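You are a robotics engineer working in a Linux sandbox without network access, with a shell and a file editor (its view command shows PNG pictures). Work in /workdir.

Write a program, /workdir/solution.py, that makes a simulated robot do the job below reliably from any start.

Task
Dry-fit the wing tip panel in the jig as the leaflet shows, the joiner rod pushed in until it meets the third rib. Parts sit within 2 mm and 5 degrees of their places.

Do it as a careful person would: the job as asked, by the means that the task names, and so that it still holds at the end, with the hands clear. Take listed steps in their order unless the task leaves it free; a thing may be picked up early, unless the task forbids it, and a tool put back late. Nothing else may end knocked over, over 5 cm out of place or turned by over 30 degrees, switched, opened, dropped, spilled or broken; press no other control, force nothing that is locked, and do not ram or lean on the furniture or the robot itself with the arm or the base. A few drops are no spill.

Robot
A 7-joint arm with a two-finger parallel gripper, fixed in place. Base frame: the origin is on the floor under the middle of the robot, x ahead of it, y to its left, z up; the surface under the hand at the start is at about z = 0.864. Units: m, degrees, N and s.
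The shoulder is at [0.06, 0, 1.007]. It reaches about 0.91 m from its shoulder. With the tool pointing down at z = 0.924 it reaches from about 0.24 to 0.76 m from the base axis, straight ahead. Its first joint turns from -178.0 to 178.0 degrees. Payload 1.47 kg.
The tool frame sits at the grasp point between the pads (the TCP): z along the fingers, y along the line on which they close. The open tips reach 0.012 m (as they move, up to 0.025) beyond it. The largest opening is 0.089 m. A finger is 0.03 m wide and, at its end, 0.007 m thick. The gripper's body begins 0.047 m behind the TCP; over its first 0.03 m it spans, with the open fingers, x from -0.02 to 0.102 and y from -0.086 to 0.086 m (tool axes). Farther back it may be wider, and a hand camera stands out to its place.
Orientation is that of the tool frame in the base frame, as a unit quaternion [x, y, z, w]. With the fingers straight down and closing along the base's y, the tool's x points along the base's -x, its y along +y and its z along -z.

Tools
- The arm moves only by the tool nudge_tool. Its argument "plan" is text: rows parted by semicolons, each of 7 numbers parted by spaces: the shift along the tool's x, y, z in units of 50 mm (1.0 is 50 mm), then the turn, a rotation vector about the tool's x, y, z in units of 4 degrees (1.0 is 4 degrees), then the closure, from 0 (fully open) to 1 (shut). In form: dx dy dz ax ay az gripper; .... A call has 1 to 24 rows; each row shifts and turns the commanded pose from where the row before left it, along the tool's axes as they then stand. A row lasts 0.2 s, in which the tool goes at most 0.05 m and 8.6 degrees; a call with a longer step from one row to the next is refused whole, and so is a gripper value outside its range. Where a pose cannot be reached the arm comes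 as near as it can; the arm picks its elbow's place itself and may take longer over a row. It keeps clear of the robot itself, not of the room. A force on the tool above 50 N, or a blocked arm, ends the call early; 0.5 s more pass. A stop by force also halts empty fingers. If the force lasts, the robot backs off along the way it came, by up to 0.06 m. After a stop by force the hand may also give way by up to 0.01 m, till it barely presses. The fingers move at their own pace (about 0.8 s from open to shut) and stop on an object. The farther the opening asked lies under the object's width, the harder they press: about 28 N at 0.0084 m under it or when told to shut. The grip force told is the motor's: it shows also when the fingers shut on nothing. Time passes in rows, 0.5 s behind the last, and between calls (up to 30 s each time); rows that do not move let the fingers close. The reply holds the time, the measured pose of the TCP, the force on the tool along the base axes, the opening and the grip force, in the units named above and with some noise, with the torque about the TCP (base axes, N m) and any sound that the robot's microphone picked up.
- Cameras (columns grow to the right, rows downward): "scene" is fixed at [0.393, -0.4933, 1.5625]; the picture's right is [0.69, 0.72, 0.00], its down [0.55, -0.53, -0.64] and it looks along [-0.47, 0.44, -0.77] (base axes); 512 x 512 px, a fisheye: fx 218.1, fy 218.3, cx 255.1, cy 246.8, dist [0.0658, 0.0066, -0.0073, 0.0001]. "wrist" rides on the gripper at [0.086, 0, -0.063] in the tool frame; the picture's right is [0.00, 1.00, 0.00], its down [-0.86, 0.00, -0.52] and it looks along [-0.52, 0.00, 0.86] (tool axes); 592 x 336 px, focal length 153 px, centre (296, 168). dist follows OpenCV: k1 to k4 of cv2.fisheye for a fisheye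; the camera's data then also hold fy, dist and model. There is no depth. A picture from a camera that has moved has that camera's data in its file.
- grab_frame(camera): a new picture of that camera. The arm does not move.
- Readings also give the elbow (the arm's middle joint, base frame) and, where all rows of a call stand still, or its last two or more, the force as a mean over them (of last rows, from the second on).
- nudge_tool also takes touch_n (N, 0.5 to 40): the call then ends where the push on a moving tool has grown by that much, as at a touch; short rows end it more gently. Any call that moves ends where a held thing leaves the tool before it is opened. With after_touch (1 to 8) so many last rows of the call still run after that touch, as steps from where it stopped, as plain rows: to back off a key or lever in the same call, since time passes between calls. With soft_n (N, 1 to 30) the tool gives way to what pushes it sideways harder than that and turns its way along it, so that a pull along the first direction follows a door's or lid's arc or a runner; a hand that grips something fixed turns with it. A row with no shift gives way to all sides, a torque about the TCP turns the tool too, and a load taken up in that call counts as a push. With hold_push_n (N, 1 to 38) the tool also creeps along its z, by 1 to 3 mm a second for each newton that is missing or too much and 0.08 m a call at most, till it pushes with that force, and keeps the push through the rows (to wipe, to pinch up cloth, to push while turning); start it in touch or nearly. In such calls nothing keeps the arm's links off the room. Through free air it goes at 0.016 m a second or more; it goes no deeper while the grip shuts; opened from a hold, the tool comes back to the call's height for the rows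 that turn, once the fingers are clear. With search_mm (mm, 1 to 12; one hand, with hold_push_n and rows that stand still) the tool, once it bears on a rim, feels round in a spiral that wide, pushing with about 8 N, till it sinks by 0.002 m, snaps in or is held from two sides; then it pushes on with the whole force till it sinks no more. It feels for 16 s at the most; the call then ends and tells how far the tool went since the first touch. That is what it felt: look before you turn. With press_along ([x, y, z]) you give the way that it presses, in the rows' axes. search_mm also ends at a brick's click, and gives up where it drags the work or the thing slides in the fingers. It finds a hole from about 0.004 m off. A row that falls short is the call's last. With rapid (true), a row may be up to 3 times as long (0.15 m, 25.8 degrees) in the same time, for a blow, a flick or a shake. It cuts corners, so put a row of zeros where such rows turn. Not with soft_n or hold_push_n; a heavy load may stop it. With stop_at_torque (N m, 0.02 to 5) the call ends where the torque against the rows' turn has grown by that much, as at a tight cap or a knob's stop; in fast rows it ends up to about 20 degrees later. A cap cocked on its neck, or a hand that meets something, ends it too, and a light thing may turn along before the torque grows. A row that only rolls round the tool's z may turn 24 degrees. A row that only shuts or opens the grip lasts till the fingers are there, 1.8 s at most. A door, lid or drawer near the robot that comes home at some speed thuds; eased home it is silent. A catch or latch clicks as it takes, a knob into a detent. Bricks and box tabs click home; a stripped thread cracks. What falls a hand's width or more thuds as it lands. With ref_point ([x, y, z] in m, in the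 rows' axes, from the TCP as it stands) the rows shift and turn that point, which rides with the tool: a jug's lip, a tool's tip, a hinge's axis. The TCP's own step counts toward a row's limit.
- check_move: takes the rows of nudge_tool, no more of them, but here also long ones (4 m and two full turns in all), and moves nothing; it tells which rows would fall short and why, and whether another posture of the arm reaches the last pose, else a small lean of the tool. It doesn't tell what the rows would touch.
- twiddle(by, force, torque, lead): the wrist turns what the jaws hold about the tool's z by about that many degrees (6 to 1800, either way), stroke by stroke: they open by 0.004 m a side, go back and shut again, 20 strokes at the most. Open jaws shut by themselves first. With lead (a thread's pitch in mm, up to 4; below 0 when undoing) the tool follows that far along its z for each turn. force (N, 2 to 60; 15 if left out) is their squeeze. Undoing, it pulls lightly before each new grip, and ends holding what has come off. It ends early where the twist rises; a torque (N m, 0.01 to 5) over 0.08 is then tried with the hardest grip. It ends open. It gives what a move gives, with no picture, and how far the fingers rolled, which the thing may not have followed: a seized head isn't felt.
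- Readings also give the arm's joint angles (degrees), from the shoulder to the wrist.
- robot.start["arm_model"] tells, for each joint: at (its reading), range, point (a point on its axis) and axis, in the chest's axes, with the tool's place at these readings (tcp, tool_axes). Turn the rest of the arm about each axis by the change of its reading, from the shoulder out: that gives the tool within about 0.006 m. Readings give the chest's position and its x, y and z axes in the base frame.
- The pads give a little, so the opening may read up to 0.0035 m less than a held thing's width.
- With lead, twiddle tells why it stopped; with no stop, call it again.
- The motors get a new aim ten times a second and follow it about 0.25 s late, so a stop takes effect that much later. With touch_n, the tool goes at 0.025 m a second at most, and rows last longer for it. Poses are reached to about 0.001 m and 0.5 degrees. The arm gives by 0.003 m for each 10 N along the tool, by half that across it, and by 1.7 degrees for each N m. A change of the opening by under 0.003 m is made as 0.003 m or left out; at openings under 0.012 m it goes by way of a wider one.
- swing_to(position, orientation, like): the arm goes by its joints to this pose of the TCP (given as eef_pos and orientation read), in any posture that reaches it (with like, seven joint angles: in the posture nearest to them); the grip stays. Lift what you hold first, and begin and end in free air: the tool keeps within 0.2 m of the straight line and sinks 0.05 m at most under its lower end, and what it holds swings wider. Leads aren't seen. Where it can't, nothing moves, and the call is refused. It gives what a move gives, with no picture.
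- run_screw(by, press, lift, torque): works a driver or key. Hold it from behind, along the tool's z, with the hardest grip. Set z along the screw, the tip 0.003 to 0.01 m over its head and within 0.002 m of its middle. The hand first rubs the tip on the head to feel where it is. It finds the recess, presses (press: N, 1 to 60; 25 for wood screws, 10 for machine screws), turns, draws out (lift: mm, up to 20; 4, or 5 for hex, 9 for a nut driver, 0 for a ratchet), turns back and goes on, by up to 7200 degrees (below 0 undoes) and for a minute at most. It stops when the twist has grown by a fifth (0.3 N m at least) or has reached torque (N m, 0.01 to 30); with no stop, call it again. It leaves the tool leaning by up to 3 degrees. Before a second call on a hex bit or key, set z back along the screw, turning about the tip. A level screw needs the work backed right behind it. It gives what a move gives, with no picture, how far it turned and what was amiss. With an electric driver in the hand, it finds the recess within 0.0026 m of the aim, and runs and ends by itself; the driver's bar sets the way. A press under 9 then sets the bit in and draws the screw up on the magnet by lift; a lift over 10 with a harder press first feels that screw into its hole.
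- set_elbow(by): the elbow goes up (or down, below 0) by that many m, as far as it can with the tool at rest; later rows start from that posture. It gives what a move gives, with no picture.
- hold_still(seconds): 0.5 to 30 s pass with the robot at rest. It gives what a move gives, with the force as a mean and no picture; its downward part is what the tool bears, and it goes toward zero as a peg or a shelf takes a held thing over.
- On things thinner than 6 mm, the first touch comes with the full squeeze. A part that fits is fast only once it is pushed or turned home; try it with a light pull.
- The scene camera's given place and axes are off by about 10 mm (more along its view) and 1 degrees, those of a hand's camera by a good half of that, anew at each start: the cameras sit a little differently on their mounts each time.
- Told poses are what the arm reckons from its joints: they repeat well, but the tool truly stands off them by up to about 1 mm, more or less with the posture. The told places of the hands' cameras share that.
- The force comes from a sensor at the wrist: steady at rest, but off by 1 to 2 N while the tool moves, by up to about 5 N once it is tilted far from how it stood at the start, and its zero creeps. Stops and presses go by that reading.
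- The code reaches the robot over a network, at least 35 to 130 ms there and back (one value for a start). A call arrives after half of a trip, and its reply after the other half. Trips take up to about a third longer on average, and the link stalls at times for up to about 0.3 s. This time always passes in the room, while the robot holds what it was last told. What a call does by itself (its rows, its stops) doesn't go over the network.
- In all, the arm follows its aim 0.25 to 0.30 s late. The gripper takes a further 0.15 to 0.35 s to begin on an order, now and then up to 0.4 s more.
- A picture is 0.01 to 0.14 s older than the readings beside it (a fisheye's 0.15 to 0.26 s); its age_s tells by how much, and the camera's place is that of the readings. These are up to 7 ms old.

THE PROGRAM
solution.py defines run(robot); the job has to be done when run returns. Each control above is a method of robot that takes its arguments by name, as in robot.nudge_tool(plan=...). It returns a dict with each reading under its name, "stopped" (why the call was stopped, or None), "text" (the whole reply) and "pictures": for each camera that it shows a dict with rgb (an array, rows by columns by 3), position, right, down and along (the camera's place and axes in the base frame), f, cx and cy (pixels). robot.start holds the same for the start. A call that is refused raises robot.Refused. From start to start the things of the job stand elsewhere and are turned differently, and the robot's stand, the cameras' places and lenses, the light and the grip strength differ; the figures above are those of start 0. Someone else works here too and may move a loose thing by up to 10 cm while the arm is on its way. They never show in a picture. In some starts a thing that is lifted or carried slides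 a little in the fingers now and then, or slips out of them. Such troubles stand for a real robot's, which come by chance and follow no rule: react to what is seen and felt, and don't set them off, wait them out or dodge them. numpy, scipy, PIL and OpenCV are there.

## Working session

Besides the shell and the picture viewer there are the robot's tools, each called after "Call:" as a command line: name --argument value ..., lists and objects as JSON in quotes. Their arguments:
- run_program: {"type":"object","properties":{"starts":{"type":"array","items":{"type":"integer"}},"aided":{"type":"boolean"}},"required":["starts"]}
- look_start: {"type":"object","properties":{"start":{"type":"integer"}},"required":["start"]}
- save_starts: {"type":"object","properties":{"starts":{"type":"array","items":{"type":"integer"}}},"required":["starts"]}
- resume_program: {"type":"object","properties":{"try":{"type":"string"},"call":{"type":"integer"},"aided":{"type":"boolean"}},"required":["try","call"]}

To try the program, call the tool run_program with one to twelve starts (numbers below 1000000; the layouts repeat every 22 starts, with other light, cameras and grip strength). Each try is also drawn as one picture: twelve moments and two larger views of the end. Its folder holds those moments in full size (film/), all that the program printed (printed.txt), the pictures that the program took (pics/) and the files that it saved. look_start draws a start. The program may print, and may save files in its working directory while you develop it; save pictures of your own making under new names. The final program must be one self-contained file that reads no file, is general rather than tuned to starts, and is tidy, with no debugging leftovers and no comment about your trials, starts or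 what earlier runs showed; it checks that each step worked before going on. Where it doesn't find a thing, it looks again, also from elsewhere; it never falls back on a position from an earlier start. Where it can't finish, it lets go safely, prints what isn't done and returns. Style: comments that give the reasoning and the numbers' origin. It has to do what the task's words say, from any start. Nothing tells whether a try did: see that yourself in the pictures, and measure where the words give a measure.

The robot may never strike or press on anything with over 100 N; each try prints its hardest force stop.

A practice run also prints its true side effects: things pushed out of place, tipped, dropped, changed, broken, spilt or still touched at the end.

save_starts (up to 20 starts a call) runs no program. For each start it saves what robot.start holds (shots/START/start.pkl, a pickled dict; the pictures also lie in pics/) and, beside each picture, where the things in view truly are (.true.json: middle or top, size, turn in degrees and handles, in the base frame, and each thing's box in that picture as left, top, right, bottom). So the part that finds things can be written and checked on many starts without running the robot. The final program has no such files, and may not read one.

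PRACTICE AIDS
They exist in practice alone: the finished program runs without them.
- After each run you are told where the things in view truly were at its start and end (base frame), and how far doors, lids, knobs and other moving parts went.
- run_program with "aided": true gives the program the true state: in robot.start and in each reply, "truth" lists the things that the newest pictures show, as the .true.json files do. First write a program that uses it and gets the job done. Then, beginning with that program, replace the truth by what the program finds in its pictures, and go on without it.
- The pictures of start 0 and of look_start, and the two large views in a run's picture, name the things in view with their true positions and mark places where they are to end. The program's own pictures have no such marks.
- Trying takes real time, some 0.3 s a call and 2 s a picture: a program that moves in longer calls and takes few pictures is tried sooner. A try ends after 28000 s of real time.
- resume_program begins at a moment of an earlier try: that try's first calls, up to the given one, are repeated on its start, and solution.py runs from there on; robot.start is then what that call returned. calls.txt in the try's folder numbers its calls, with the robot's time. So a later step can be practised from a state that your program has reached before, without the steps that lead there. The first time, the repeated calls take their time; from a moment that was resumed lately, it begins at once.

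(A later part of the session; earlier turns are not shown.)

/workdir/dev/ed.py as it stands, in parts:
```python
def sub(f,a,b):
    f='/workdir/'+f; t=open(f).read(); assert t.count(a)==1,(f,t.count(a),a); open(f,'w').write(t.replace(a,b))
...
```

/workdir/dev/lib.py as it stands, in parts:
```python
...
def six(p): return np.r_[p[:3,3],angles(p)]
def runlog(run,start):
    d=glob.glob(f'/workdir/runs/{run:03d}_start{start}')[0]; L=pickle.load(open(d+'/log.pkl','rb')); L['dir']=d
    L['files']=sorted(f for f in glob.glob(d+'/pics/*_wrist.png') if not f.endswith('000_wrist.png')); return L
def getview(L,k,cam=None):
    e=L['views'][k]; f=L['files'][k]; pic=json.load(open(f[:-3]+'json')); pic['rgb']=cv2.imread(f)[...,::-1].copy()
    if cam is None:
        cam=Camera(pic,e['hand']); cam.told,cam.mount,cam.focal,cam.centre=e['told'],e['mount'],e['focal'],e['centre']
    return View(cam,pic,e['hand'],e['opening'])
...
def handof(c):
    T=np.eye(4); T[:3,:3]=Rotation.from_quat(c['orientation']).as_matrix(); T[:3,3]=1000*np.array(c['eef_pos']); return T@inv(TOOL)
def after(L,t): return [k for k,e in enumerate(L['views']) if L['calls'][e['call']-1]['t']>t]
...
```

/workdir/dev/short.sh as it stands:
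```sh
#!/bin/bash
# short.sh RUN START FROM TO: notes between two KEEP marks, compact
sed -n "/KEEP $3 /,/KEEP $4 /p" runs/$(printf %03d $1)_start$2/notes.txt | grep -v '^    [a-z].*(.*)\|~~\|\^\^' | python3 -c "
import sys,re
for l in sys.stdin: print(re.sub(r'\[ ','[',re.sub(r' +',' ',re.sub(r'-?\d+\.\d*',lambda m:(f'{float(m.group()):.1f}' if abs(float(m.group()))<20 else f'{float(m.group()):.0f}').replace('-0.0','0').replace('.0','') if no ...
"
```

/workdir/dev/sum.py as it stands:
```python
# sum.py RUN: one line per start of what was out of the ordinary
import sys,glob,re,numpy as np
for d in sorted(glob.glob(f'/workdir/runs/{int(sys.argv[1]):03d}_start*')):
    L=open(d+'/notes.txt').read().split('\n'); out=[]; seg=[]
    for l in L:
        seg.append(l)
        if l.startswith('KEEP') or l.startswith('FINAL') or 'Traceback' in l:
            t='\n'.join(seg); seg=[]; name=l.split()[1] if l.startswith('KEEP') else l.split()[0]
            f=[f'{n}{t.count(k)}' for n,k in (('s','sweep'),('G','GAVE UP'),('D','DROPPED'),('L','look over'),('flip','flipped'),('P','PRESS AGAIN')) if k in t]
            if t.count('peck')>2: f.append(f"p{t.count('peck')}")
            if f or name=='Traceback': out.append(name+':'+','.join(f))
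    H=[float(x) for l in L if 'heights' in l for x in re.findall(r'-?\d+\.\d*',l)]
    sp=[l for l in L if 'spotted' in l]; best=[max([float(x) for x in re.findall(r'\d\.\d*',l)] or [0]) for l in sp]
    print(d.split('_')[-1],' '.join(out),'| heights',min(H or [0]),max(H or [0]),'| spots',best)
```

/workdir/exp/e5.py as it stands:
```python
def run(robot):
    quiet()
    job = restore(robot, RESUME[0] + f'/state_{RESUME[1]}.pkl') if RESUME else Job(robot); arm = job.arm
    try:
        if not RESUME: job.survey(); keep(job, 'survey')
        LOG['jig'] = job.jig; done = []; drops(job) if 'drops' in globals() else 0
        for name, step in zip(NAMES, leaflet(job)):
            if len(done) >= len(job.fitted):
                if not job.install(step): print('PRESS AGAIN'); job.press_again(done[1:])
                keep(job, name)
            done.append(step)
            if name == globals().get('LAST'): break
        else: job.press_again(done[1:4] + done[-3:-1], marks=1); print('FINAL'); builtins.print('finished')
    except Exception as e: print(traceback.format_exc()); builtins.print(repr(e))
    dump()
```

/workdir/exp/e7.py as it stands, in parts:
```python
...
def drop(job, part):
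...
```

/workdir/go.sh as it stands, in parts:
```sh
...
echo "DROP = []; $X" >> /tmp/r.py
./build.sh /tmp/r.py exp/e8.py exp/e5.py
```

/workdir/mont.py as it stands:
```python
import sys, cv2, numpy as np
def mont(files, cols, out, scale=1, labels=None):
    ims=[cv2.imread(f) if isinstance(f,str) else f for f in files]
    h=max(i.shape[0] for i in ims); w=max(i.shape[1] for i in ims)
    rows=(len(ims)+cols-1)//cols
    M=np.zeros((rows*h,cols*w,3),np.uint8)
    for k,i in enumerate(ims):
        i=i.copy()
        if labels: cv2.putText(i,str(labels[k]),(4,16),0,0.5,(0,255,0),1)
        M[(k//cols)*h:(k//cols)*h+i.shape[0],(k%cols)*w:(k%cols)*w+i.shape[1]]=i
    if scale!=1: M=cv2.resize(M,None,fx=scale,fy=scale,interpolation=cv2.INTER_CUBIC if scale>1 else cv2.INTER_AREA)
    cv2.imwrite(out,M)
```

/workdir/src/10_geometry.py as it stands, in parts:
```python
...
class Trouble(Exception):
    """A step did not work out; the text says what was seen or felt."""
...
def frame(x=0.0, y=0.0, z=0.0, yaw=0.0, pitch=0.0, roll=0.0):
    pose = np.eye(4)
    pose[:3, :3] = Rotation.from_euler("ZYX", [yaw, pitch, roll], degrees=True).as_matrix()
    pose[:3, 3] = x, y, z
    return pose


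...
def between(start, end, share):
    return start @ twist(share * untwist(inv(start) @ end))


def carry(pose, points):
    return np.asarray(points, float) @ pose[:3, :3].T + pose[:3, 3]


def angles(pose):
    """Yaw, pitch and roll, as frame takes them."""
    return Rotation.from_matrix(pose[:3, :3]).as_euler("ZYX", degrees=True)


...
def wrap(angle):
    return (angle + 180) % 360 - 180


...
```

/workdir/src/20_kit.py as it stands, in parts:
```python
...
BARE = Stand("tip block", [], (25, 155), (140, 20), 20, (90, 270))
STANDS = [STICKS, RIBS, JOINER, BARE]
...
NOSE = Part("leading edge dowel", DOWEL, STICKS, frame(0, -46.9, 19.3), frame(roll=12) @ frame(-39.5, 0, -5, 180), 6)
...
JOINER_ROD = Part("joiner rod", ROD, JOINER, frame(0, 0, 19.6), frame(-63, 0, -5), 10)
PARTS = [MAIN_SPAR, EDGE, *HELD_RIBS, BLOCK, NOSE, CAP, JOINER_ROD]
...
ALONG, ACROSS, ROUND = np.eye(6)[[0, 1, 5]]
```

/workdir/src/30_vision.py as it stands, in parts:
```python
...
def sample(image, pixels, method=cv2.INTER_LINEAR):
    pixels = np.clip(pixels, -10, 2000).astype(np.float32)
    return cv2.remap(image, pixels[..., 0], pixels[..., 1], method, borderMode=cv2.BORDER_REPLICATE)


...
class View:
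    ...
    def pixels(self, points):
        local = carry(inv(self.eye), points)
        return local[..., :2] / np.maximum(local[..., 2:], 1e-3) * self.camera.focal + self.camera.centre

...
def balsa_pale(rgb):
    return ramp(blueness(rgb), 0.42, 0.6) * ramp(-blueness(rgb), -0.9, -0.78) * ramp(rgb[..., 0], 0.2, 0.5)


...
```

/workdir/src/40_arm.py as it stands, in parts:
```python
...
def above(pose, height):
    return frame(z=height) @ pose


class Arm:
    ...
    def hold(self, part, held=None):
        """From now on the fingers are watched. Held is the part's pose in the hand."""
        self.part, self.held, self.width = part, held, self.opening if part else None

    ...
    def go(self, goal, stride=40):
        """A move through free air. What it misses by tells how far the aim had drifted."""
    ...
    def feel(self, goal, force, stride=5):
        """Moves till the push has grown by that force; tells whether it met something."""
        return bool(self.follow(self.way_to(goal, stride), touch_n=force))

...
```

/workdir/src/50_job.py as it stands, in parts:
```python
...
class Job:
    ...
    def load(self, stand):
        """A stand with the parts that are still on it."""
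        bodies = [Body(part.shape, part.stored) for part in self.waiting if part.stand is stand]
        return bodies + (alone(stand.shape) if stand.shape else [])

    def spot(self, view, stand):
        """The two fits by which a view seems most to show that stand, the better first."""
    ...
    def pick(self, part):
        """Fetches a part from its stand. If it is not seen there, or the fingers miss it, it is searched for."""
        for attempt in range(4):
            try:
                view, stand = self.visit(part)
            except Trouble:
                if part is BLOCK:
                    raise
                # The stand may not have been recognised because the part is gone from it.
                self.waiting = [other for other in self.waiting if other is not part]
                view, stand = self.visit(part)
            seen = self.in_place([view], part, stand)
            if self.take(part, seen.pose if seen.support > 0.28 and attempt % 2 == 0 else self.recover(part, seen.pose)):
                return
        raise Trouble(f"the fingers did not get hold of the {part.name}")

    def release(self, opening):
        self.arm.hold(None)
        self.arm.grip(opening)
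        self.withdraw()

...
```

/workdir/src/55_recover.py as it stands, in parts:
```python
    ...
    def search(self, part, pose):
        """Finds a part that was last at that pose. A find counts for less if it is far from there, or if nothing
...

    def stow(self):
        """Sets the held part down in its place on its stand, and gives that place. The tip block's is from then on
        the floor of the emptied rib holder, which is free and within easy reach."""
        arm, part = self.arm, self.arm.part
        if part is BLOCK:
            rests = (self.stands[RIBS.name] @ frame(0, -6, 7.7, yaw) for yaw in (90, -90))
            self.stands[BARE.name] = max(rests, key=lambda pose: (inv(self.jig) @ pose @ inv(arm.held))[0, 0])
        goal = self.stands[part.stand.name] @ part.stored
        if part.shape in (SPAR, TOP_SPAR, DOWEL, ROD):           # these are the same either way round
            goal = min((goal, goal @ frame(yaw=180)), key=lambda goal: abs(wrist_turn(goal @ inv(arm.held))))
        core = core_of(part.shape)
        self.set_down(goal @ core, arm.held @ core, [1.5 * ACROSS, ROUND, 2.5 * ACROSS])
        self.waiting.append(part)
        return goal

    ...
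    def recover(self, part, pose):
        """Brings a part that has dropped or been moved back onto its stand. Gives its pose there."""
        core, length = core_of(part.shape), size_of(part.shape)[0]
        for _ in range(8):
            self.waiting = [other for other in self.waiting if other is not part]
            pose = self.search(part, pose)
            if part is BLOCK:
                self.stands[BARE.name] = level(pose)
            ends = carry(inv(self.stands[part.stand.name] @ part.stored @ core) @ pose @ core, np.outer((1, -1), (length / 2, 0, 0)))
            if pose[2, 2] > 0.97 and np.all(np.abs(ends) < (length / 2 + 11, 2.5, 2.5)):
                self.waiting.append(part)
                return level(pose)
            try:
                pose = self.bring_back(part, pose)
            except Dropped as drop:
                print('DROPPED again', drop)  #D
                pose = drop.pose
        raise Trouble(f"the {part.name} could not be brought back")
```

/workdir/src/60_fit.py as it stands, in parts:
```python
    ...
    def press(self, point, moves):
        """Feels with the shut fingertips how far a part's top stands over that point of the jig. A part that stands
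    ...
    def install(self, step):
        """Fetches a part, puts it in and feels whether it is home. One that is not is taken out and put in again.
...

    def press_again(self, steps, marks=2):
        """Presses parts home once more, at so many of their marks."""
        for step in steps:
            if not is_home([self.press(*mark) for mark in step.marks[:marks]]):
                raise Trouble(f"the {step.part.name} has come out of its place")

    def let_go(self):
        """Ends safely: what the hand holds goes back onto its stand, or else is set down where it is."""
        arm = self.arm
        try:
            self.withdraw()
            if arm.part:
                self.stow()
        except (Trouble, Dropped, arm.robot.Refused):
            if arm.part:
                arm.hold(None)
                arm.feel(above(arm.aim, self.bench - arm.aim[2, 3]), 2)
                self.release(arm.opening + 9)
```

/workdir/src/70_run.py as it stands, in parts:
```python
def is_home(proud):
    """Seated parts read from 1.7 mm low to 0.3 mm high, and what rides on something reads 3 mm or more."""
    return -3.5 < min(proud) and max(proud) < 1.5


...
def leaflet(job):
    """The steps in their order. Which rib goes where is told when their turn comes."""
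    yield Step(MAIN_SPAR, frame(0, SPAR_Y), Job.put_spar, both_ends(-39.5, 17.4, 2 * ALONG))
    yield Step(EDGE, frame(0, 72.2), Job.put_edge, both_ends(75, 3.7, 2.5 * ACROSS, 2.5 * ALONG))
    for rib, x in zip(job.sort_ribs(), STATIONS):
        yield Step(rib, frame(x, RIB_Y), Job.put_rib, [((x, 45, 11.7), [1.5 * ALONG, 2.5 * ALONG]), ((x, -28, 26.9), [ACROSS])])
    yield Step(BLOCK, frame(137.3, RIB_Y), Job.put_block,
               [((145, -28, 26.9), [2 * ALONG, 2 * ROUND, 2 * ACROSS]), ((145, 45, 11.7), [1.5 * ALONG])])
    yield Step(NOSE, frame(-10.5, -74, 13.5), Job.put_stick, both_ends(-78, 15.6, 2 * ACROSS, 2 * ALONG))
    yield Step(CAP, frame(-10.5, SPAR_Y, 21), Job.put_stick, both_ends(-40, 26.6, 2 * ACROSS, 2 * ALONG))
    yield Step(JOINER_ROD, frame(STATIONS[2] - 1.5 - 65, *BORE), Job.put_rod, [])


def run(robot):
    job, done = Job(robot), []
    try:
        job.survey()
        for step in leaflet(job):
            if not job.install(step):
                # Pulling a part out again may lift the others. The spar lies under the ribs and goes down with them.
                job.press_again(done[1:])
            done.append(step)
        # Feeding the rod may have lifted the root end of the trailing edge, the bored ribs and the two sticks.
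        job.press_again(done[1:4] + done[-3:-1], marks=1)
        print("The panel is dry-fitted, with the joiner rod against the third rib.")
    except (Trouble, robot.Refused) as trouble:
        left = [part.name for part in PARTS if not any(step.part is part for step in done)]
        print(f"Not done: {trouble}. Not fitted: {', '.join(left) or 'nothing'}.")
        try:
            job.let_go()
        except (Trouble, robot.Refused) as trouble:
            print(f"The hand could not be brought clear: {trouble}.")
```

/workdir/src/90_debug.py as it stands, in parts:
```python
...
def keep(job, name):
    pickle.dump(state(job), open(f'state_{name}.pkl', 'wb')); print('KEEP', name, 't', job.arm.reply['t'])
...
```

```bash
cd /workdir; python3 dev/sum.py 37 | sed 's/| spots.*//'; echo; sed -n '/KEEP rib6/,$p' runs/037_start66/notes.txt | grep -v elbow | cut -c1-150 | tail -42 | grep -v '\^\^\|~~'; dev/short.sh 37 70 rib5 nose | grep -v 'elbow\|spotted\|flips' | cut -c1-130
```

```text
start62 rib1:s1 rib2:s2 rib3:s1 rib4:s2 | heights -1.4 -0.2 
start63 rib1:s5 rib2:s1 rib3:s1 rib5:s4 rib6:s1 | heights -1.5 -0.2 
start64 spar:D1,L2,P1 rib1:s3 rib2:s1 rib3:s1 rib4:s1 rib5:s1 rib6:s1 rod:p9 | heights -1.2 -0.0 
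start65 edge:s1 rib1:s1 rib3:s2 rib4:s1 rib6:s1 nose:s1 cap:s1 | heights -1.5 -0.1 
start66 spar:s2 rib2:s3 rib4:s3 rib5:s1 rib6:s1 Traceback:D1,L3 Traceback: | heights -1.3 -0.0 
start67 spar:s1 rib2:s6 rib4:s2 rib5:s1 rib6:s3 cap:s1 | heights -1.3 -0.0 
start68 rib6:s1 cap:s3 | heights -1.4 0.2 
start69 edge:s2 rib4:s1 rib6:s1 cap:s2 | heights -1.3 -0.3 
start70 rib1:s1 rib2:s1 rib6:s1 cap:s5 | heights -1.5 1.3 
start71 rib1:s2 rib3:s1 rib5:s1 rib6:s1 block:L2 nose:L3 cap:s1 | heights -1.6 -0.1 
start72 edge:s2 rib1:s1 rib3:s1 rib4:s1 rib6:s1 block:s1 | heights -1.3 0.1 
start73 rib1:s2 rib2:s2 rib3:s2 rib4:s2 rib5:s1 rib6:s1 nose:s3,D1,L3,P1 cap:s1 | heights -1.5 -0.2 

  File "solution.py", line 1514, in insert
    seated = step.put(self, step.place)
  File "solution.py", line 1416, in put_block
    goal = self.present(frame(2) @ place, 34)[1] @ place @ frame(0, SPAR_Y - RIB_Y)
  File "solution.py", line 1312, in present
    arm.travel(leaning(above(self.jig @ frame(0, -25 * tailed) @ place, height) @ inv(arm.held)), self.bench + CLEAR)
  File "solution.py", line 734, in travel
    self.go(leaning(above(goal, max(min(clear, self.aim[2, 3]) - goal[2, 3], 0))))
  File "solution.py", line 688, in go
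    stopped = self.follow(self.way_to(goal, stride))
  File "solution.py", line 682, in follow
    self.check_hold()
  File "solution.py", line 649, in check_hold
    raise Dropped(part, self.pose @ held)
<run_path>.Dropped: the tip block slipped out of the fingers

During handling of the above exception, another exception occurred:

Traceback (most recent call last):
  File "solution.py", line 1704, in run
    if not job.install(step): print('PRESS AGAIN'); job.press_again(done[1:])
  File "solution.py", line 1552, in install
    self.recover(part, drop.pose)
  File "solution.py", line 1298, in recover
    pose = self.bring_back(part, pose)
  File "solution.py", line 1256, in bring_back
    self.stand_up(level(line), side)
  File "solution.py", line 1235, in stand_up
    arm.go(above(goal, 12) @ frame(roll=-58) @ inv(hinge))
  File "solution.py", line 695, in go
    raise Trouble(f"the arm did not get through ({stopped or 'out of reach'})")
<run_path>.Trouble: the arm did not get through (out of reach)

KEEP rib5 t 383
rib 6 of the holder stand [-0.3 0 -0.2 -0.1 0.1 -0.2 ] 0.91
 part [-0.2 0.1 0 -0.1 0.1 0.5] 0.96
 grip 3.2 [-0.2 -0.3 -0.3] [0.3 -0.3 0.3 -0.2 0.1 0.1]
 in hand [0.5 0.2 0.1 0.3 -0.1 -0.1] 0.8 3.2 jig [0 0 0.1 0 0 0]
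 slot [0.5 -0.3 -0.1] 0.9 notch [0.5 -0.2 -0.1] 0.96
 down True 6.7 [0 0 6.7 2.4 0 0.1 ] [0.2 -0.6 -0.4 ]
 sweep [0 2.5 0 0 0 0 ] [np.float64(-0.5)] [-0.4 1 -0.5 ]
 down True 0.7 [0 -0.1 0.7 2.4 0 0.1 ] [-0.3 1.3 -1.3 ]
 down True -0.3 [0 -0.3 -0.1 -0.1 -0.1 0 ] [-0.1 0.9 -0.1 ]
 press (125, 45, 11.7)
 down True -1.2 [-0.4 0 -1.2 0 0.2 -0.2] [0 -0.6 0.4 ]
 press (125, -28, 27)
 down True -1 [-0.1 0.3 -1 0 0.2 -0.2] [0.1 -0.6 0.5 ]
 heights [-1.2 -1 ]
KEEP rib6 t 437
tip block stand [-0.7 -0.1 -0.1 0.1 0 -0.3] 1
 part [0.1 0 0 0 0.4 0] 1
 grip 19.4 [-0.3 -0.4 -0.5] [0.1 0.2 -0.5 0.1 -0.3 0]
 in hand [0.2 -0.1 0.3 0 0.5 0.1] 1 19.4 jig [0.2 -0.2 0.1 0 0.1 0]
 down True 7.1 [0 0.4 7.1 -0.2 0.2 0.2] [0.2 -0.9 0.4 ]
 press (145, -28, 27)
 down True -1 [0.5 0.6 -1 0 -0.1 -0.1] [0.5 -1.1 0.5 ]
 press (145, 45, 11.7)
 down True -0.8 [-0.1 -0.1 -0.8 0 -0.1 -0.1] [0.3 -0.7 0.2 ]
 heights [-1 -0.8]
KEEP block t 505
leading edge dowel stand [0.2 -0.1 -0.8 0.1 -0.1 0] 0.82
 part [0.1 0 -0.5 0.1 0.5 0] 0.83
 grip 5.8 [-0.4 -0.6 -0.3] [0.1 0.4 -0.4 -0.1 0.1 -0.2]
 in hand [-0.1 0 0.1 0 0 0] 0.9 5.8 jig [-0.1 -0.2 0 0 0 0]
 down True -1 [-0.6 0.4 -1.1 0.3 -0.1 -0.1] [0.2 -0.2 0.1 ]
 press (-100, -78, 15.6)
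 down True -0.4 [-0.2 0 -0.4 -0.2 -0.2 -0.1] [0.1 -0.8 0.2 ]
 press (100, -78, 15.6)
 down True -1.5 [0.4 0.2 -1.5 -0.2 -0.2 0] [0.2 -0.8 0 ]
 heights [-0.4 -1.5]
KEEP nose t 546
```

```bash
cd /workdir && dev/short.sh 37 70 nose cap | grep -v 'elbow\|spotted\|flips' | sed 's/np.float64//g' | cut -c1-130; cat > dev/track.py <<'E'
# track.py RUN START name-part jigx t0 t1: hand and the named parts near that jig x, whenever they change
exec(open('/workdir/dev/lib.py').read())
L=runlog(int(sys.argv[1]),int(sys.argv[2])); J=L['jig']; yaw=angles(J)[0]; t0,t1=map(float,sys.argv[3:5]); want=[a.split('@') for a in sys.argv[5:]]; last=None
for c in L['calls']:
    if not t0<=c['t']<=t1: continue
    out=[]
    for w in want:
        T=[(carry(inv(J),1000*np.array(t['centre'])),t) for t in c['truth'] or [] if w[0] in t['name']]
        if len(w)>1: T=[e for e in T if abs(e[0][0]-float(w[1]))<15 and abs(e[0][1])<90]
        out+=[np.r_[p,(wrap(t['yaw']-yaw)+90)%180-90,t['tilt']] for p,t in T[:1]]
    now=np.concatenate(out) if out else np.zeros(1)
    if last is None or len(now)!=len(last) or np.abs(now-last).max()>1.2:
        last=now; print(c['t'],' '.join(f'{x:.1f}' for x in six(inv(J)@handof(c))[:3]),'w',round(1000*c['grip_width'],1),'F',' '.join(f'{x:.1f}' for x in J[:3,:3].T@c['contact_force']),'S' if c['stopped'] else '','|',' | '.join(' '.join(f'{x:.1f}' for x in o) for o in out))
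E
python3 dev/track.py 37 70 430 740 'outer rib@125' 'top spar' | cut -c1-140
```

```text
KEEP nose t 546
top spar stand [-0.2 -0.2 -0.4 -0.1 -0.1 -0.2] 0.84
 part [0.2 0 0.1 0 0.1 0 ] 1
 grip 6.5 [-0.5 -0.5 -0.2] [-0.4 0.1 -0.4 0.2 0 0 ]
 in hand [-0.1 0 0.3 0.1 -0.3 -0.1] 1 6.5 jig [-0.2 0 0.1 0 0 0]
 down True 5.9 [0.2 0 5.9 -0.2 -0.4 0] [-0.1 -0.6 0.3 ]
 sweep [0 2 0 0 0 0] [] [-0.1 -0.8 1.6 ]
 down True 2.9 [0.3 -0.5 3 0 -0.3 0.2] [0.1 -0.4 1 ]
 sweep [2.5 0 0 0 0 0 ] [] [-0.1 -1.1 2.6 ]
 down True 2.9 [0 -0.1 3 0 -0.3 0.2] [0.3 -0.6 1 ]
 sweep [0 0 0 0 0 1] [] [0.2 -0.2 1.7 ]
 down True 1.6 [-0.3 -0.1 1.6 -0.2 0.4 -0.2] [0.3 -0.6 1 ]
 press (-100, -40, 27)
 down True 0 [0.1 -0.2 0 0.1 -0.1 0] [0.1 -0.3 0.2 ]
 press (100, -40, 27)
 down True 1.2 [0.4 0 1.2 0.1 -0.1 -0.1] [0.1 -0.6 0.7 ]
 sweep [0 2 0 0 0 0] [] [0.3 -0.9 2.6 ]
 down True 1.2 [0 -0.7 1.2 0.1 -0.1 -0.1] [0.1 -0.3 1.8 ]
 sweep [2 0 0 0 0 0] [] [0.2 -0.8 2.6 ]
 down True 1.3 [-0.1 0 1.3 0.1 -0.1 -0.1] [0.3 -0.6 1.4 ]
 heights [0 1.3]
KEEP cap t 613
430.9 125.4 -20.9 58.8 w 0.0 F 0.4 -0.7 -0.3  | 125.6 -10.6 12.7 -0.0 0.0 | 2.5 -194.3 2.7 -3.0 0.0
462.7 -247.6 -24.1 58.3 w 36.0 F 0.4 -0.6 -0.3  | 2.5 -194.3 2.7 -3.0 0.0
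464.8 -247.7 -24.5 49.4 w 36.0 F 0.4 -0.7 -0.2  | 125.6 -10.6 12.7 -0.0 0.0 | 2.5 -194.3 2.7 -3.0 0.0
543.4 100.4 -70.8 14.7 w 0.0 F 0.2 -0.8 0.0 S | 124.2 -10.6 16.7 2.0 3.0 | 2.5 -194.3 2.7 -3.0 0.0
556.6 -37.3 -192.1 24.2 w 6.5 F -0.1 -0.6 -0.3  | 124.2 -10.6 16.7 2.0 3.0 | 1.8 -193.6 27.7 -2.0 0.0
557.5 -37.1 -192.3 58.4 w 6.5 F 0.2 -0.6 -0.4  | 124.2 -10.6 16.7 2.0 3.0 | 2.5 -194.3 62.7 -2.0 0.0
559.0 -49.6 -35.0 57.2 w 6.5 F 0.2 -0.4 -0.5  | 124.2 -10.6 16.7 2.0 3.0 | -10.9 -35.2 61.7 -0.0 0.0
560.3 -49.3 -35.2 41.2 w 6.5 F 0.1 -0.6 -0.4  | 124.2 -10.6 16.7 2.0 3.0 | -9.5 -35.2 44.7 -0.0 0.0
561.3 -49.5 -35.0 32.8 w 6.5 F 0.1 -0.5 -0.2  | 124.2 -10.6 16.7 2.0 3.0 | -10.2 -34.5 36.7 -0.0 0.0
562.9 -49.6 -35.0 24.9 w 6.5 F -0.1 -0.6 0.3 S | 124.2 -10.6 16.7 2.0 4.0 | -10.9 -35.2 29.7 -0.0 1.0
565.2 -49.8 -34.0 24.4 w 6.5 F 0.1 -2.4 1.2  | 124.2 -10.6 16.7 2.0 4.0 | -10.9 -33.8 29.7 -0.0 1.0
566.6 -49.6 -36.2 24.8 w 6.5 F 0.1 0.6 1.1  | 124.2 -12.0 16.7 2.0 4.0 | -10.2 -35.9 29.7 -0.0 1.0
568.9 -49.6 -35.5 22.0 w 6.5 F 0.1 -0.4 1.0 S | 124.2 -10.6 16.7 2.0 4.0 | -10.9 -35.2 27.7 -0.0 2.0
571.2 -48.2 -35.0 21.8 w 6.5 F -0.6 -1.1 2.5  | 125.6 -10.6 16.7 2.0 4.0 | -9.5 -35.2 27.7 -0.0 2.0
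572.6 -50.6 -35.1 21.7 w 6.5 F 2.6 -1.2 2.9  | 124.2 -10.6 16.7 2.0 5.0 | -11.6 -34.5 27.7 -0.0 2.0
576.9 -49.1 -35.9 22.0 w 6.5 F -0.6 0.1 1.9  | 124.2 -10.6 16.7 2.0 3.0 | -10.2 -35.9 27.7 1.0 2.0
578.3 -49.9 -35.0 21.4 w 6.5 F -0.1 -0.5 1.6  | 124.9 -11.3 16.7 2.0 3.0 | -10.9 -35.2 26.7 -1.0 2.0
582.0 -50.0 -34.9 20.9 w 16.9 F -0.1 -0.5 -0.3  | 124.2 -10.6 16.7 2.0 3.0 | -10.9 -35.2 24.7 -0.0 1.0
590.7 -99.9 -33.2 27.3 w 0.0 F 0.1 -0.4 0.2 S | 124.2 -10.6 16.7 2.0 3.0 | -10.9 -35.2 24.7 -0.0 3.0
602.4 99.8 -34.4 28.5 w 0.0 F 0.5 0.5 2.3  | 123.5 -11.3 15.7 1.0 4.0 | -11.6 -35.9 24.7 -0.0 8.0
603.4 100.2 -33.6 28.3 w 0.0 F 0.4 -0.9 2.6  | 124.2 -10.6 15.7 1.0 3.0 | -10.9 -35.2 24.7 -0.0 3.0
604.5 100.0 -33.7 28.5 w 0.0 F 0.1 -0.3 1.8 S | 124.2 -10.6 16.7 2.0 4.0 | -10.9 -35.2 24.7 -0.0 7.0
605.3 99.9 -33.1 28.4 w 0.0 F 0.5 -1.1 2.5  | 124.2 -10.6 15.7 2.0 4.0 | -11.6 -34.5 24.7 -0.0 4.0
606.7 101.7 -33.1 28.3 w 0.0 F -0.6 -0.8 2.5  | 124.9 -9.8 15.7 2.0 5.0 | -9.5 -35.2 24.7 -0.0 3.0
608.1 99.7 -32.9 28.4 w 0.0 F 1.6 -0.9 2.6  | 124.2 -10.6 15.7 2.0 4.0 | -11.6 -34.5 24.7 -0.0 4.0
611.4 100.0 -33.0 53.1 w 0.0 F -0.1 -0.5 -0.1  | 124.2 -10.6 16.7 2.0 3.0 | -10.9 -35.2 24.7 -0.0 0.0
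632.8 -188.2 -181.9 42.7 w 20.9 F 0.1 -0.9 -0.1  | -10.9 -35.2 24.7 -0.0 0.0
730.3 -99.8 -32.8 52.7 w 0.0 F -0.0 -0.6 -0.1  | -10.9 -35.2 24.7 -0.0 3.0
```

```bash
cd /workdir && sed -n '/KEEP rib6/,/Traceback/p' runs/037_start66/notes.txt | grep -v 'elbow\|spotted' | sed -E 's/ +/ /g' | cut -c1-130 | tail -22; python3 - <<'E'
exec(open('/workdir/dev/lib.py').read())
L=runlog(37,66); J=L['jig']
for c in L['calls'][-9:]:
    print(c['t'],six(handof(c)).round(1),c['joint angles'],round(c['grip_width']*1000,1),[l for l in c['text'].split('\n') if 'reach' in l or 'limit' in l or 'short' in l])
E
```

```text
 down True -3.2 [-0.08 -0.03 -3.25 -0.09 0.17 -0.12] [-0.13 -0.06 0.7 ]
 flips 0.84
tip block stand [ 0.06 -0.28 -0.15 -0.24 -0.02 -0.17] 1.0
 part [ 0.04 -0.01 -0.01 0. 0.34 -0.03] 1.0
 grip 19.6 [-0.2 -0.1 0.2] [ 0.79 -0.13 -0.52 0.15 0.09 -0.07]
DROPPED the tip block slipped out of the fingers
 look over [210.62 -67.9 51.18 116.11 0. 0. ] t 588.0 search 0
 seek [239.87 -87.2 -1.64 160.34 -2.74 90.01] 0.26
 seek [246.95 -89.83 3.29 165.35 9.55 -89.62] 0.36
 seek [246.95 -89.83 3.29 165.35 9.55 -89.62] 0.36
 look over [246.95 -89.83 3.29 165.35 0. 0. ] t 591.8 search 1
 seek [258.98 -94.66 1.89 166.95 0.2 -90. ] 0.51
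 off the bed [ 50.48 6.16 -0.02 -165.93 -0.2 0. ] -90.0
 pinned [ 0.53 -0.24 -0.28 -0.04 -0.04 0.16] [-0.2 -0.2 0.5]
 grab [18.17 0. -3.89 -0. 0. 0. ] 39.0 0
 grip 26.8 [-0.2 -0.2 0. ] [ 0.54 -0.36 0.49 -0.04 -0.04 0.16]
 down True -0.4 [-0.07 -0.17 -0.42 -0.09 -0.07 -0.31] [0.09 0.29 0.8 ]
 look over [ 306.72 -112.18 1.91 -27.12 0. 0. ] t 668.2 search 2
 seek [ 306.47 -112.47 1.48 -27.27 0.07 -90. ] 0.65
 off the bed [ 0.09 0.37 -0.42 -0.15 -0.07 0. ] -90.0
 grip 28.8 [ 0.7 -0.1 2.5] [ 0.12 -0.36 0.96 0.11 0.12 -0.11]
Traceback (most recent call last):
686.6 [540.7 175.  939.2 108.    0.1  18. ] [22.2, 25.5, -3.2, 81.9, 1.7, 90.7, -89.1] 40.0 []
688.4 [540.6 175.1 910.3 107.8   0.1  18.1] [22.1, 26.3, -2.9, 85.4, 1.6, 86.5, -88.9] 40.0 []
690.2 [540.7 175.2 882.8 107.8   0.1  18.1] [21.9, 27.4, -2.7, 88.2, 1.6, 82.4, -88.9] 40.0 []
692.0 [541.3 175.3 883.6 107.8   0.1  17.9] [21.9, 27.3, -2.7, 88.2, 1.6, 82.4, -88.9] 28.8 []
693.0 [539.6 175.  894.7 107.8   0.1  18. ] [21.8, 26.7, -2.6, 87.4, 1.6, 84.0, -88.9] 28.8 []
695.5 [551.2 180.1 898.8 108.1  -0.2 -39.7] [7.4, -2.5, 6.2, 147.2, -36.6, -5.3, -56.6] 28.8 []
696.5 [550.8 180.9 897.2 108.   -0.2 -39.4] [7.3, -2.3, 6.4, 147.0, -36.8, -5.2, -56.3] 28.8 []
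697.8 [554.7 175.1 907.1 107.5   0.1 -40.7] [5.9, -3.2, 6.8, 146.9, -38.3, -5.4, -55.2] 28.8 []
698.6 [554.8 176.4 905.6 107.6  -0.1 -40.4] [8.9, -3.2, 4.5, 147.2, -34.5, -5.2, -58.5] 28.8 []
```

```bash
cd /workdir && cat > /tmp/e4.py <<'E'
exec(open('/workdir/dev/ed.py').read())
G,K,A,J,R,F,U=['src/'+n for n in '10_geometry.py 20_kit.py 40_arm.py 50_job.py 55_recover.py 60_fit.py 70_run.py'.split()]
sub(R,'''        arm.go(above(goal, 12) @ frame(roll=-58) @ inv(hinge))
''','''        # Leaning so far the wrist may be stretched straight, and then falls short by a few mm that do not matter here.
        with suppress(Trouble):
            arm.go(above(goal, 12) @ frame(roll=-58) @ inv(hinge))
''')
sub(R,'''                pose = drop.pose
        raise''','''                pose = drop.pose
            except Trouble as trouble:
                print('TROUBLE', trouble)  #D
                pose = self.arm.pose @ self.arm.held if self.arm.part else pose
                self.set_aside()
        raise''')
sub(R,"            except Trouble as trouble:\n","            except Trouble:\n")
sub(R,"print('TROUBLE', trouble)","print('TROUBLE', traceback.format_exc())")
sub(R,'''    def stow(self):''','''    def set_aside(self):
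        """Brings the hand clear; what it holds is first set down right where it is."""
        arm = self.arm
        if arm.part:
            arm.hold(None)
            arm.feel(above(arm.aim, self.bench - arm.aim[2, 3]), 2)
        self.release(arm.opening + 9)

    def stow(self):''')
between(F,'''        except (Trouble, Dropped, arm.robot.Refused):''',None,'''        except (Trouble, Dropped, arm.robot.Refused):
            self.set_aside()
''')
between(F,'    def press_again(','    def let_go(','''    def press_again(self, steps, marks):
        """Presses parts home once more, the last one first, at so many of their marks."""
        for step in reversed(steps):
            if not is_home([self.press(*mark) for mark in step.marks[:marks]]):
                raise Trouble(f"the {step.part.name} has come out of its place")

''')
sub(U,"[1.5 * ALONG, 2.5 * ALONG]), ((x, -28","[1.5 * ALONG, 2.5 * ALONG, 4 * ALONG]), ((x, -28")
between(U,'''            if not job.install(step):''','''        print("The panel''','''            # Pulling a part out again or feeding the rod may lift the others, and pressing the dowel rocks the ribs on
            # their round chins. The spar is not pressed again: it lies under the ribs and goes down with them.
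            if not job.install(step):
                job.press_again(done[1:], marks=2)
            elif step.part in (NOSE, JOINER_ROD):
                job.press_again(done[1:], marks=1)
            done.append(step)
''')
between('exp/e5.py','''                if not job.install''','''                keep(job''','''                if not job.install(step): print('PRESS AGAIN'); job.press_again(done[1:], 2)
                elif step.part in (NOSE, JOINER_ROD): job.press_again(done[1:], 1)
''')
sub('exp/e5.py',"job.press_again(done[1:4] + done[-3:-1], marks=1); ","")
E
python3 /tmp/e4.py && ./go.sh; dev/short.sh 37 71 rib6 nose | grep -v 'elbow\|spotted' | cut -c1-120;  sed -n '/KEEP cap/,$p' runs/037_start64/notes.txt | grep 'plan\|peck\|eased\|fed\|pushed\|hand' | sed -E 's/ +/ /g' | cut -c1-120
```

```text
KEEP rib6 t 470
 flips 0.6
tip block stand [-0.7 -4.7 -2.4 3.7 0 -0.1] 0.64
 part [0.1 -0.6 -0.8 0.6 0 0] 0.56
 grip 0 [-0.1 -0.9 9.4] [-0.4 1.6 5.3 0 0 0.4]
 flips 0.6
tip block stand [-11.6 -4.5 2.8 -2.5 0 0] 0.69
 part [0 0 0.1 -0.2 -0.1 0] 0.72
 look over [-27 -227 0.2 -174 0 0 ] t 504 search 0
 seek [-19.9 -217 12 -174 7.2 90] 0.33
 seek [-19.9 -217 12 -174 7.2 90] 0.33
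 seek [-25 -219 14.2 -174 -2.1 -90] 0.36
 off the bed [291 192 12.7 -153 2.1 0 ] -90
 pinned [0.2 0.1 -7.8 -0.2 -0.1 -0.2] [0.1 0.5 0 ]
 look over [-25 -219 6.4 -174 0 0 ] t 545 search 1
 seek [6.8 -223 -4.8 -174 -1.2 0 ] 0.35
 seek [6.8 -223 -4.8 -174 -1.2 0 ] 0.35
 seek [6.8 -223 -4.8 -174 -1.2 0 ] 0.35
 grip 36 [0.2 0.3 0.5] [0.1 0.3 3.1 -0.1 0 0 ]
 flips 0.5
 flips 0.9
tip block stand [-0.4 2.5 -1.2 0 0.1 0] 0.97
 part [0 0 -0.1 0 0 0.1] 0.97
 grip 19.7 [0.2 0.3 -0.4] [-0.2 0.6 0.2 0 -0.1 0.2]
 down True -1.3 [-0.1 -0.1 -1.3 -0.2 0.1 0.2] [0.4 0.1 0.5 ]
 flips 0.9
tip block stand [-0.1 0.3 -1 -0.1 0.1 -0.3] 0.95
 part [0.1 0 0 0 0.6 0.1] 1
 grip 19.7 [0.1 0.2 0.4] [0.1 0 -0.6 0.2 0 0 ]
 in hand [0.3 0.1 0.3 -0.2 1.5 -0.5] 1 19.7 jig [-0.1 0.1 0 0 0 0]
 down True 7 [0 -0.2 7 0.1 -0.2 -0.2] [-0.2 -0.1 0.7 ]
 press (145, -28, 27)
 down True -1.2 [0.1 0.1 -1.2 0 -0.1 0] [-0.4 0.8 0.5 ]
 press (145, 45, 11.7)
 down True -1.3 [0.2 0.2 -1.3 0 -0.1 0.1] [-0.1 1.1 0.8 ]
 heights [-1.2 -1.3]
KEEP block t 701
leading edge dowel stand [-0.7 -4.7 -0.5 -0.1 0 0.4] 0.69
 part [-9 -1.2 0 0.1 0 0 ] 0.1
 look over [-37 -235 3.1 6.4 0 0 ] t 705 search 2
 stand [0 0 -0.4 0 -0.1 0.1] 0.89
 part [-10.3 -0.2 -0.6 0.2 0 0 ] 0.22
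 seek [-30 -220 2.2 6.4 -0.2 0 ] 0.37
 seek [-30 -220 2.2 6.4 -0.2 0 ] 0.37
 seek [-30 -220 2.2 6.4 -0.2 0 ] 0.37
 grab [0 0 -3.8 0 0 0 ] 18 24
 grip 18 [0.2 0.2 0.3] [-0.2 0.1 7.4 -0.3 0 -0.2]
 look over [-30 -220 2.2 6.4 0 0 ] t 751 search 3
 stand [0.1 -0.3 0.5 0 -0.1 0.1] 0.91
 part [-9.5 -1 0.3 -0.1 -0.1 0 ] 0.19
 seek [-30 -220 2.8 6.3 0 0] 0.38
 seek [-30 -220 2.8 6.3 0 0] 0.38
 seek [-30 -220 2.8 6.3 0 0] 0.38
 grab [120 0 -3.6 180 0 0 ] 18 22
 grip 6.1 [-0.2 0.1 -0.1] [0 0 0.2 0.1 -0.1 0]
 down True -2 [-0.2 -0.4 -2 0 0.1 0.2] [-0.1 0.3 0.3 ]
 look over [-28 -233 3 6.3 0 0 ] t 805 search 4
 stand [0.4 -1 1.2 1.1 0.7 0.5] 0.77
 part [-4 1 -0.2 -0.7 -0.4 0] 0.68
 grip 5.5 [0.6 0.7 0.1] [0.4 0.2 -0.3 -0.1 0 0.2 ]
 in hand [0 0.1 0 0 -0.1 -0.1] 0.7 5.5 jig [0 -0.1 -0.1 0.1 0 0]
 down True 0.5 [0.1 0 0.5 0.1 0.2 0.1] [-0.1 0.6 0.2 ]
 press (-100, -78, 15.6)
 down True -0.3 [0.2 -0.2 -0.3 -0.1 0 0.1] [-0.1 0.9 0 ]
 press (100, -78, 15.6)
 down True -1.2 [0.1 -0.4 -1.2 -0.1 0.1 0] [-0.1 0.8 0.5 ]
 heights [-0.3 -1.2]
KEEP nose t 847
 plan True -5.47 [-0.92 -0.64 -0.7 ]
 peck 0.0 0.0 [ 7.8 -10.36 11.9 -0.04 0.17 0.22] [-0.35 -0.35 -0.2 ]
 eased True [-247.34 -7.93 1.67 -0.05 0.07 15.16] [-0.42 -0. 0.2 ]
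 eased True [-208.74 -8.33 1.97 0.1 0.05 15.15] [-0.57 -0.42 0.6 ]
 peck 0.0 0.0 [ 2.13 -11.43 11.51 -0. 0.16 0.21] [-1.34 0.07 -0.5 ]
 peck -0.3 0.3 [ 2.14 -11.54 11.51 -0.48 -0.33 0.08] [-0.71 -0.14 -0.3 ]
 peck 0.1 -0.6 [ 1.86 -11.03 11.27 0.06 0.63 0.14] [-0.99 -0.14 -0.6 ]
 peck 0.5 0.6 [ 2.23 -10.7 11.37 0.55 -0.41 -0.08] [-1.77 -0.07 -0.5 ]
 peck -0.9 -0.2 [ 1.8 -12.32 11.8 -0.95 -0.01 0.1 ] [-1.34 0.07 0. ]
 peck 0.8 -0.5 [ 2.48 -11.37 10.87 0.77 0.49 0.04] [-0.78 0.21 -0.4 ]
 peck -0.3 1.1 [ 1.97 -11.23 12.52 -0.54 -1.14 -0.09] [-1.56 -0. -0.5 ]
 peck -0.5 -1.1 [ 6.89 -11.52 10.78 -0.67 0.98 0.16] [-0.71 -0.28 -0.5 ]
 eased True [-198.04 -7.61 2.87 -0.65 1.03 15.16] [-0.57 -0.28 0.1 ]
 fed [-51.9 -11.93 10.75 -0.65 1.13 0.22] [-1.2 0.49 0. ]
 pushed -0.06 [-2.19 -0.21 -0.4 ]
```

```bash
cd /workdir && cat > dev/t3.py <<'E'
exec(open('/workdir/dev/lib.py').read())
import re
for d in sorted(glob.glob('runs/03[5-7]_start*')):
    N=open(d+'/notes.txt').read(); m=re.findall(r'plan (\w+) (-?[\d.]+)',N)
    if not m: continue
    L=pickle.load(open(d+'/log.pkl','rb')); J=L['jig']; t0=float(re.search(r'KEEP cap t ([\d.]+)',N).group(1)); out=''
    for c in L['calls']:
        h=inv(J)@handof(c)
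        if c['t']>t0 and c['stopped'] and -275<h[0,3]<-255 and abs(h[1,3]+10)<12 and 8<1000*c['grip_width']<11:
            r=[t for t in c['truth'] or [] if 'carbon' in t['name']]
            if r: out=f"tilt {r[0]['tilt']} rodz-handz {carry(inv(J),1000*np.array(r[0]['centre']))[2]-h[2,3]:.1f} lean {angles(h)[2]:.0f}"
            break
    print(d[5:],[x[1] for x in m],'pecks',N.count('peck'),out)
E
python3 dev/t3.py; cat > dev/t4.py <<'E'
exec(open('/workdir/dev/lib.py').read())
import re
for d in sorted(glob.glob('runs/03[67]_start*')):
    N=open(d+'/notes.txt').read(); run,s=map(int,re.findall(r'\d+',d)); L=runlog(run,s); st=pickle.load(open(d+'/state_rib6.pkl','rb'))
    job=Job.__new__(Job); job.jig,job.bench,job.white,job.stands=st['jig'],st['bench'],st['white'],st['stands']; job.waiting=[p for p in PARTS if p.name in st['waiting']]
    t0=float(re.search(r'KEEP rib6 t ([\d.]+)',N).group(1)); out=[]
    for k in after(L,t0)[:6]:
        e=L['views'][k]
        if e['opening']<80: continue
        v=getview(L,k); tr=[t for t in e['truth'] if 'tip block' in t['name']]
        import io,contextlib
        with contextlib.redirect_stdout(io.StringIO()): F=job.spot(v,BARE)
        for f in F:
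            if f.support<.5: continue
            ok=bool(tr) and norm(1000*np.array(tr[0]['centre'][:2])-f.pose[:2,3])<20
            top=np.array([(x,y,z) for x in (-6,0,6) for y,z in ((-47,24.8),(-38,26.2),(-10,26.4),(0,25.2),(15,22.6),(30,19),(45,14.8),(60,10.2))])
            rgb=sample(v.image,v.pixels(carry(f.pose,top))[None])[0]/job.white
            inside=any(np.all(np.abs(carry(inv(p),f.pose[:3,3])[:2])<np.divide(x,2)) for p,x in [(job.jig,(330,190))]+[(job.stands[o.name],o.extent) for o in STANDS if o.name in job.stands])
            out.append(f"{'T' if ok else 'F'}{f.support:.2f}/{balsa_pale(rgb).mean():.1f}{'in' if inside else ''}")
    print(d[5:],' '.join(out))
E
python3 dev/t4.py
```

```text
035_start51 ['-3.14'] pecks 2 tilt 8 rodz-handz 9.4 lean 3
035_start52 ['-2.72'] pecks 29 tilt 12 rodz-handz 6.3 lean 25
035_start53 ['-2.91'] pecks 3 tilt 7 rodz-handz 6.6 lean 7
035_start54 ['-3.14'] pecks 12 tilt 10 rodz-handz 7.0 lean 24
035_start55 ['-3.14'] pecks 3 tilt 13 rodz-handz 7.1 lean -0
035_start57 ['-1.81'] pecks 2 tilt 8 rodz-handz 6.5 lean 4
035_start58 ['-2.14'] pecks 2 tilt 5 rodz-handz 6.5 lean 7
035_start59 ['-2.48'] pecks 6 tilt 12 rodz-handz 7.1 lean 0
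035_start60 ['-3.11'] pecks 3 tilt 8 rodz-handz 7.1 lean 5
036_start50 ['-1.37'] pecks 2 tilt 12 rodz-handz 5.8 lean 25
036_start52 ['-3.0'] pecks 2 tilt 13 rodz-handz 6.2 lean 25
036_start53 ['-2.48'] pecks 2 tilt 6 rodz-handz 6.0 lean 7
036_start56 ['-3.06'] pecks 2 tilt 7 rodz-handz 6.7 lean 7
036_start59 ['-3.0'] pecks 2 tilt 13 rodz-handz 7.5 lean -0
036_start61 ['-3.78'] pecks 2 tilt 10 rodz-handz 8.2 lean 24
037_start62 ['-2.44'] pecks 2 tilt 9 rodz-handz 5.7 lean 22
037_start63 ['-1.68'] pecks 2 tilt 6 rodz-handz 7.6 lean 5
037_start64 ['-5.47'] pecks 9 tilt 1 rodz-handz 6.3 lean 15
037_start65 ['-2.88'] pecks 2 tilt 13 rodz-handz 7.7 lean -0
037_start67 ['-2.75'] pecks 2 tilt 6 rodz-handz 5.4 lean 7
037_start68 ['-2.84'] pecks 2 tilt 12 rodz-handz 8.2 lean 0
037_start69 ['-3.45'] pecks 2 tilt 9 rodz-handz 7.5 lean 4
037_start70 ['-2.07'] pecks 2 tilt 13 rodz-handz 6.6 lean -0
037_start71 ['-2.06'] pecks 2 tilt 13 rodz-handz 7.0 lean 0
037_start72 ['-2.92'] pecks 2 tilt 12 rodz-handz 7.4 lean 24
037_start73 ['-2.03'] pecks 2 tilt 11 rodz-handz 7.0 lean 3
036_start50 T0.78/1.0 T0.68/1.0
036_start52 T0.98/1.0 T0.94/1.0
036_start53 F0.58/0.0in F0.54/0.0in F0.58/0.0in F0.55/0.3 F0.73/0.1 F0.70/0.1 T1.00/1.0 T1.00/1.0
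036_start56 F0.51/0.0in F0.50/0.0in T0.91/0.8 T0.76/0.7
036_start59 F0.67/0.1in F0.62/0.0in F0.65/0.0in F0.58/0.0in T0.99/0.9 T0.95/0.9
036_start61 T0.69/1.0 T0.54/1.0
037_start62 F0.59/0.2in T0.97/1.0 T0.72/1.0
037_start63 F0.65/0.0in F0.52/0.1in T1.00/1.0 T1.00/1.0
037_start64 F0.59/0.2in T0.86/0.8 T0.78/0.9
037_start65 F0.63/0.1in F0.55/0.1in T0.86/1.0 F0.80/0.9
037_start66 F0.71/0.1in F0.66/0.0in F0.59/0.1in F0.57/0.1in F0.71/0.0in F0.59/0.1in T0.73/1.0
037_start67 F0.58/0.2in F0.50/0.1in F0.73/0.0in F0.72/0.0in T1.00/1.0 T0.99/1.0
037_start68 T0.80/0.4 T0.68/0.6
037_start69 T0.88/1.0 T0.75/1.0
037_start70 F0.67/0.2in F0.65/0.2in F0.67/0.2 F0.64/0.2 F0.83/0.7 T0.79/1.0
037_start71 F0.73/0.2in F0.65/0.2in
037_start72 F0.54/0.1in F0.54/0.2in T0.83/1.0 T0.72/1.0
037_start73 F0.60/0.1in F0.55/0.2in F0.68/0.1in F0.59/0.1in T0.88/0.9 T0.82/0.9
```

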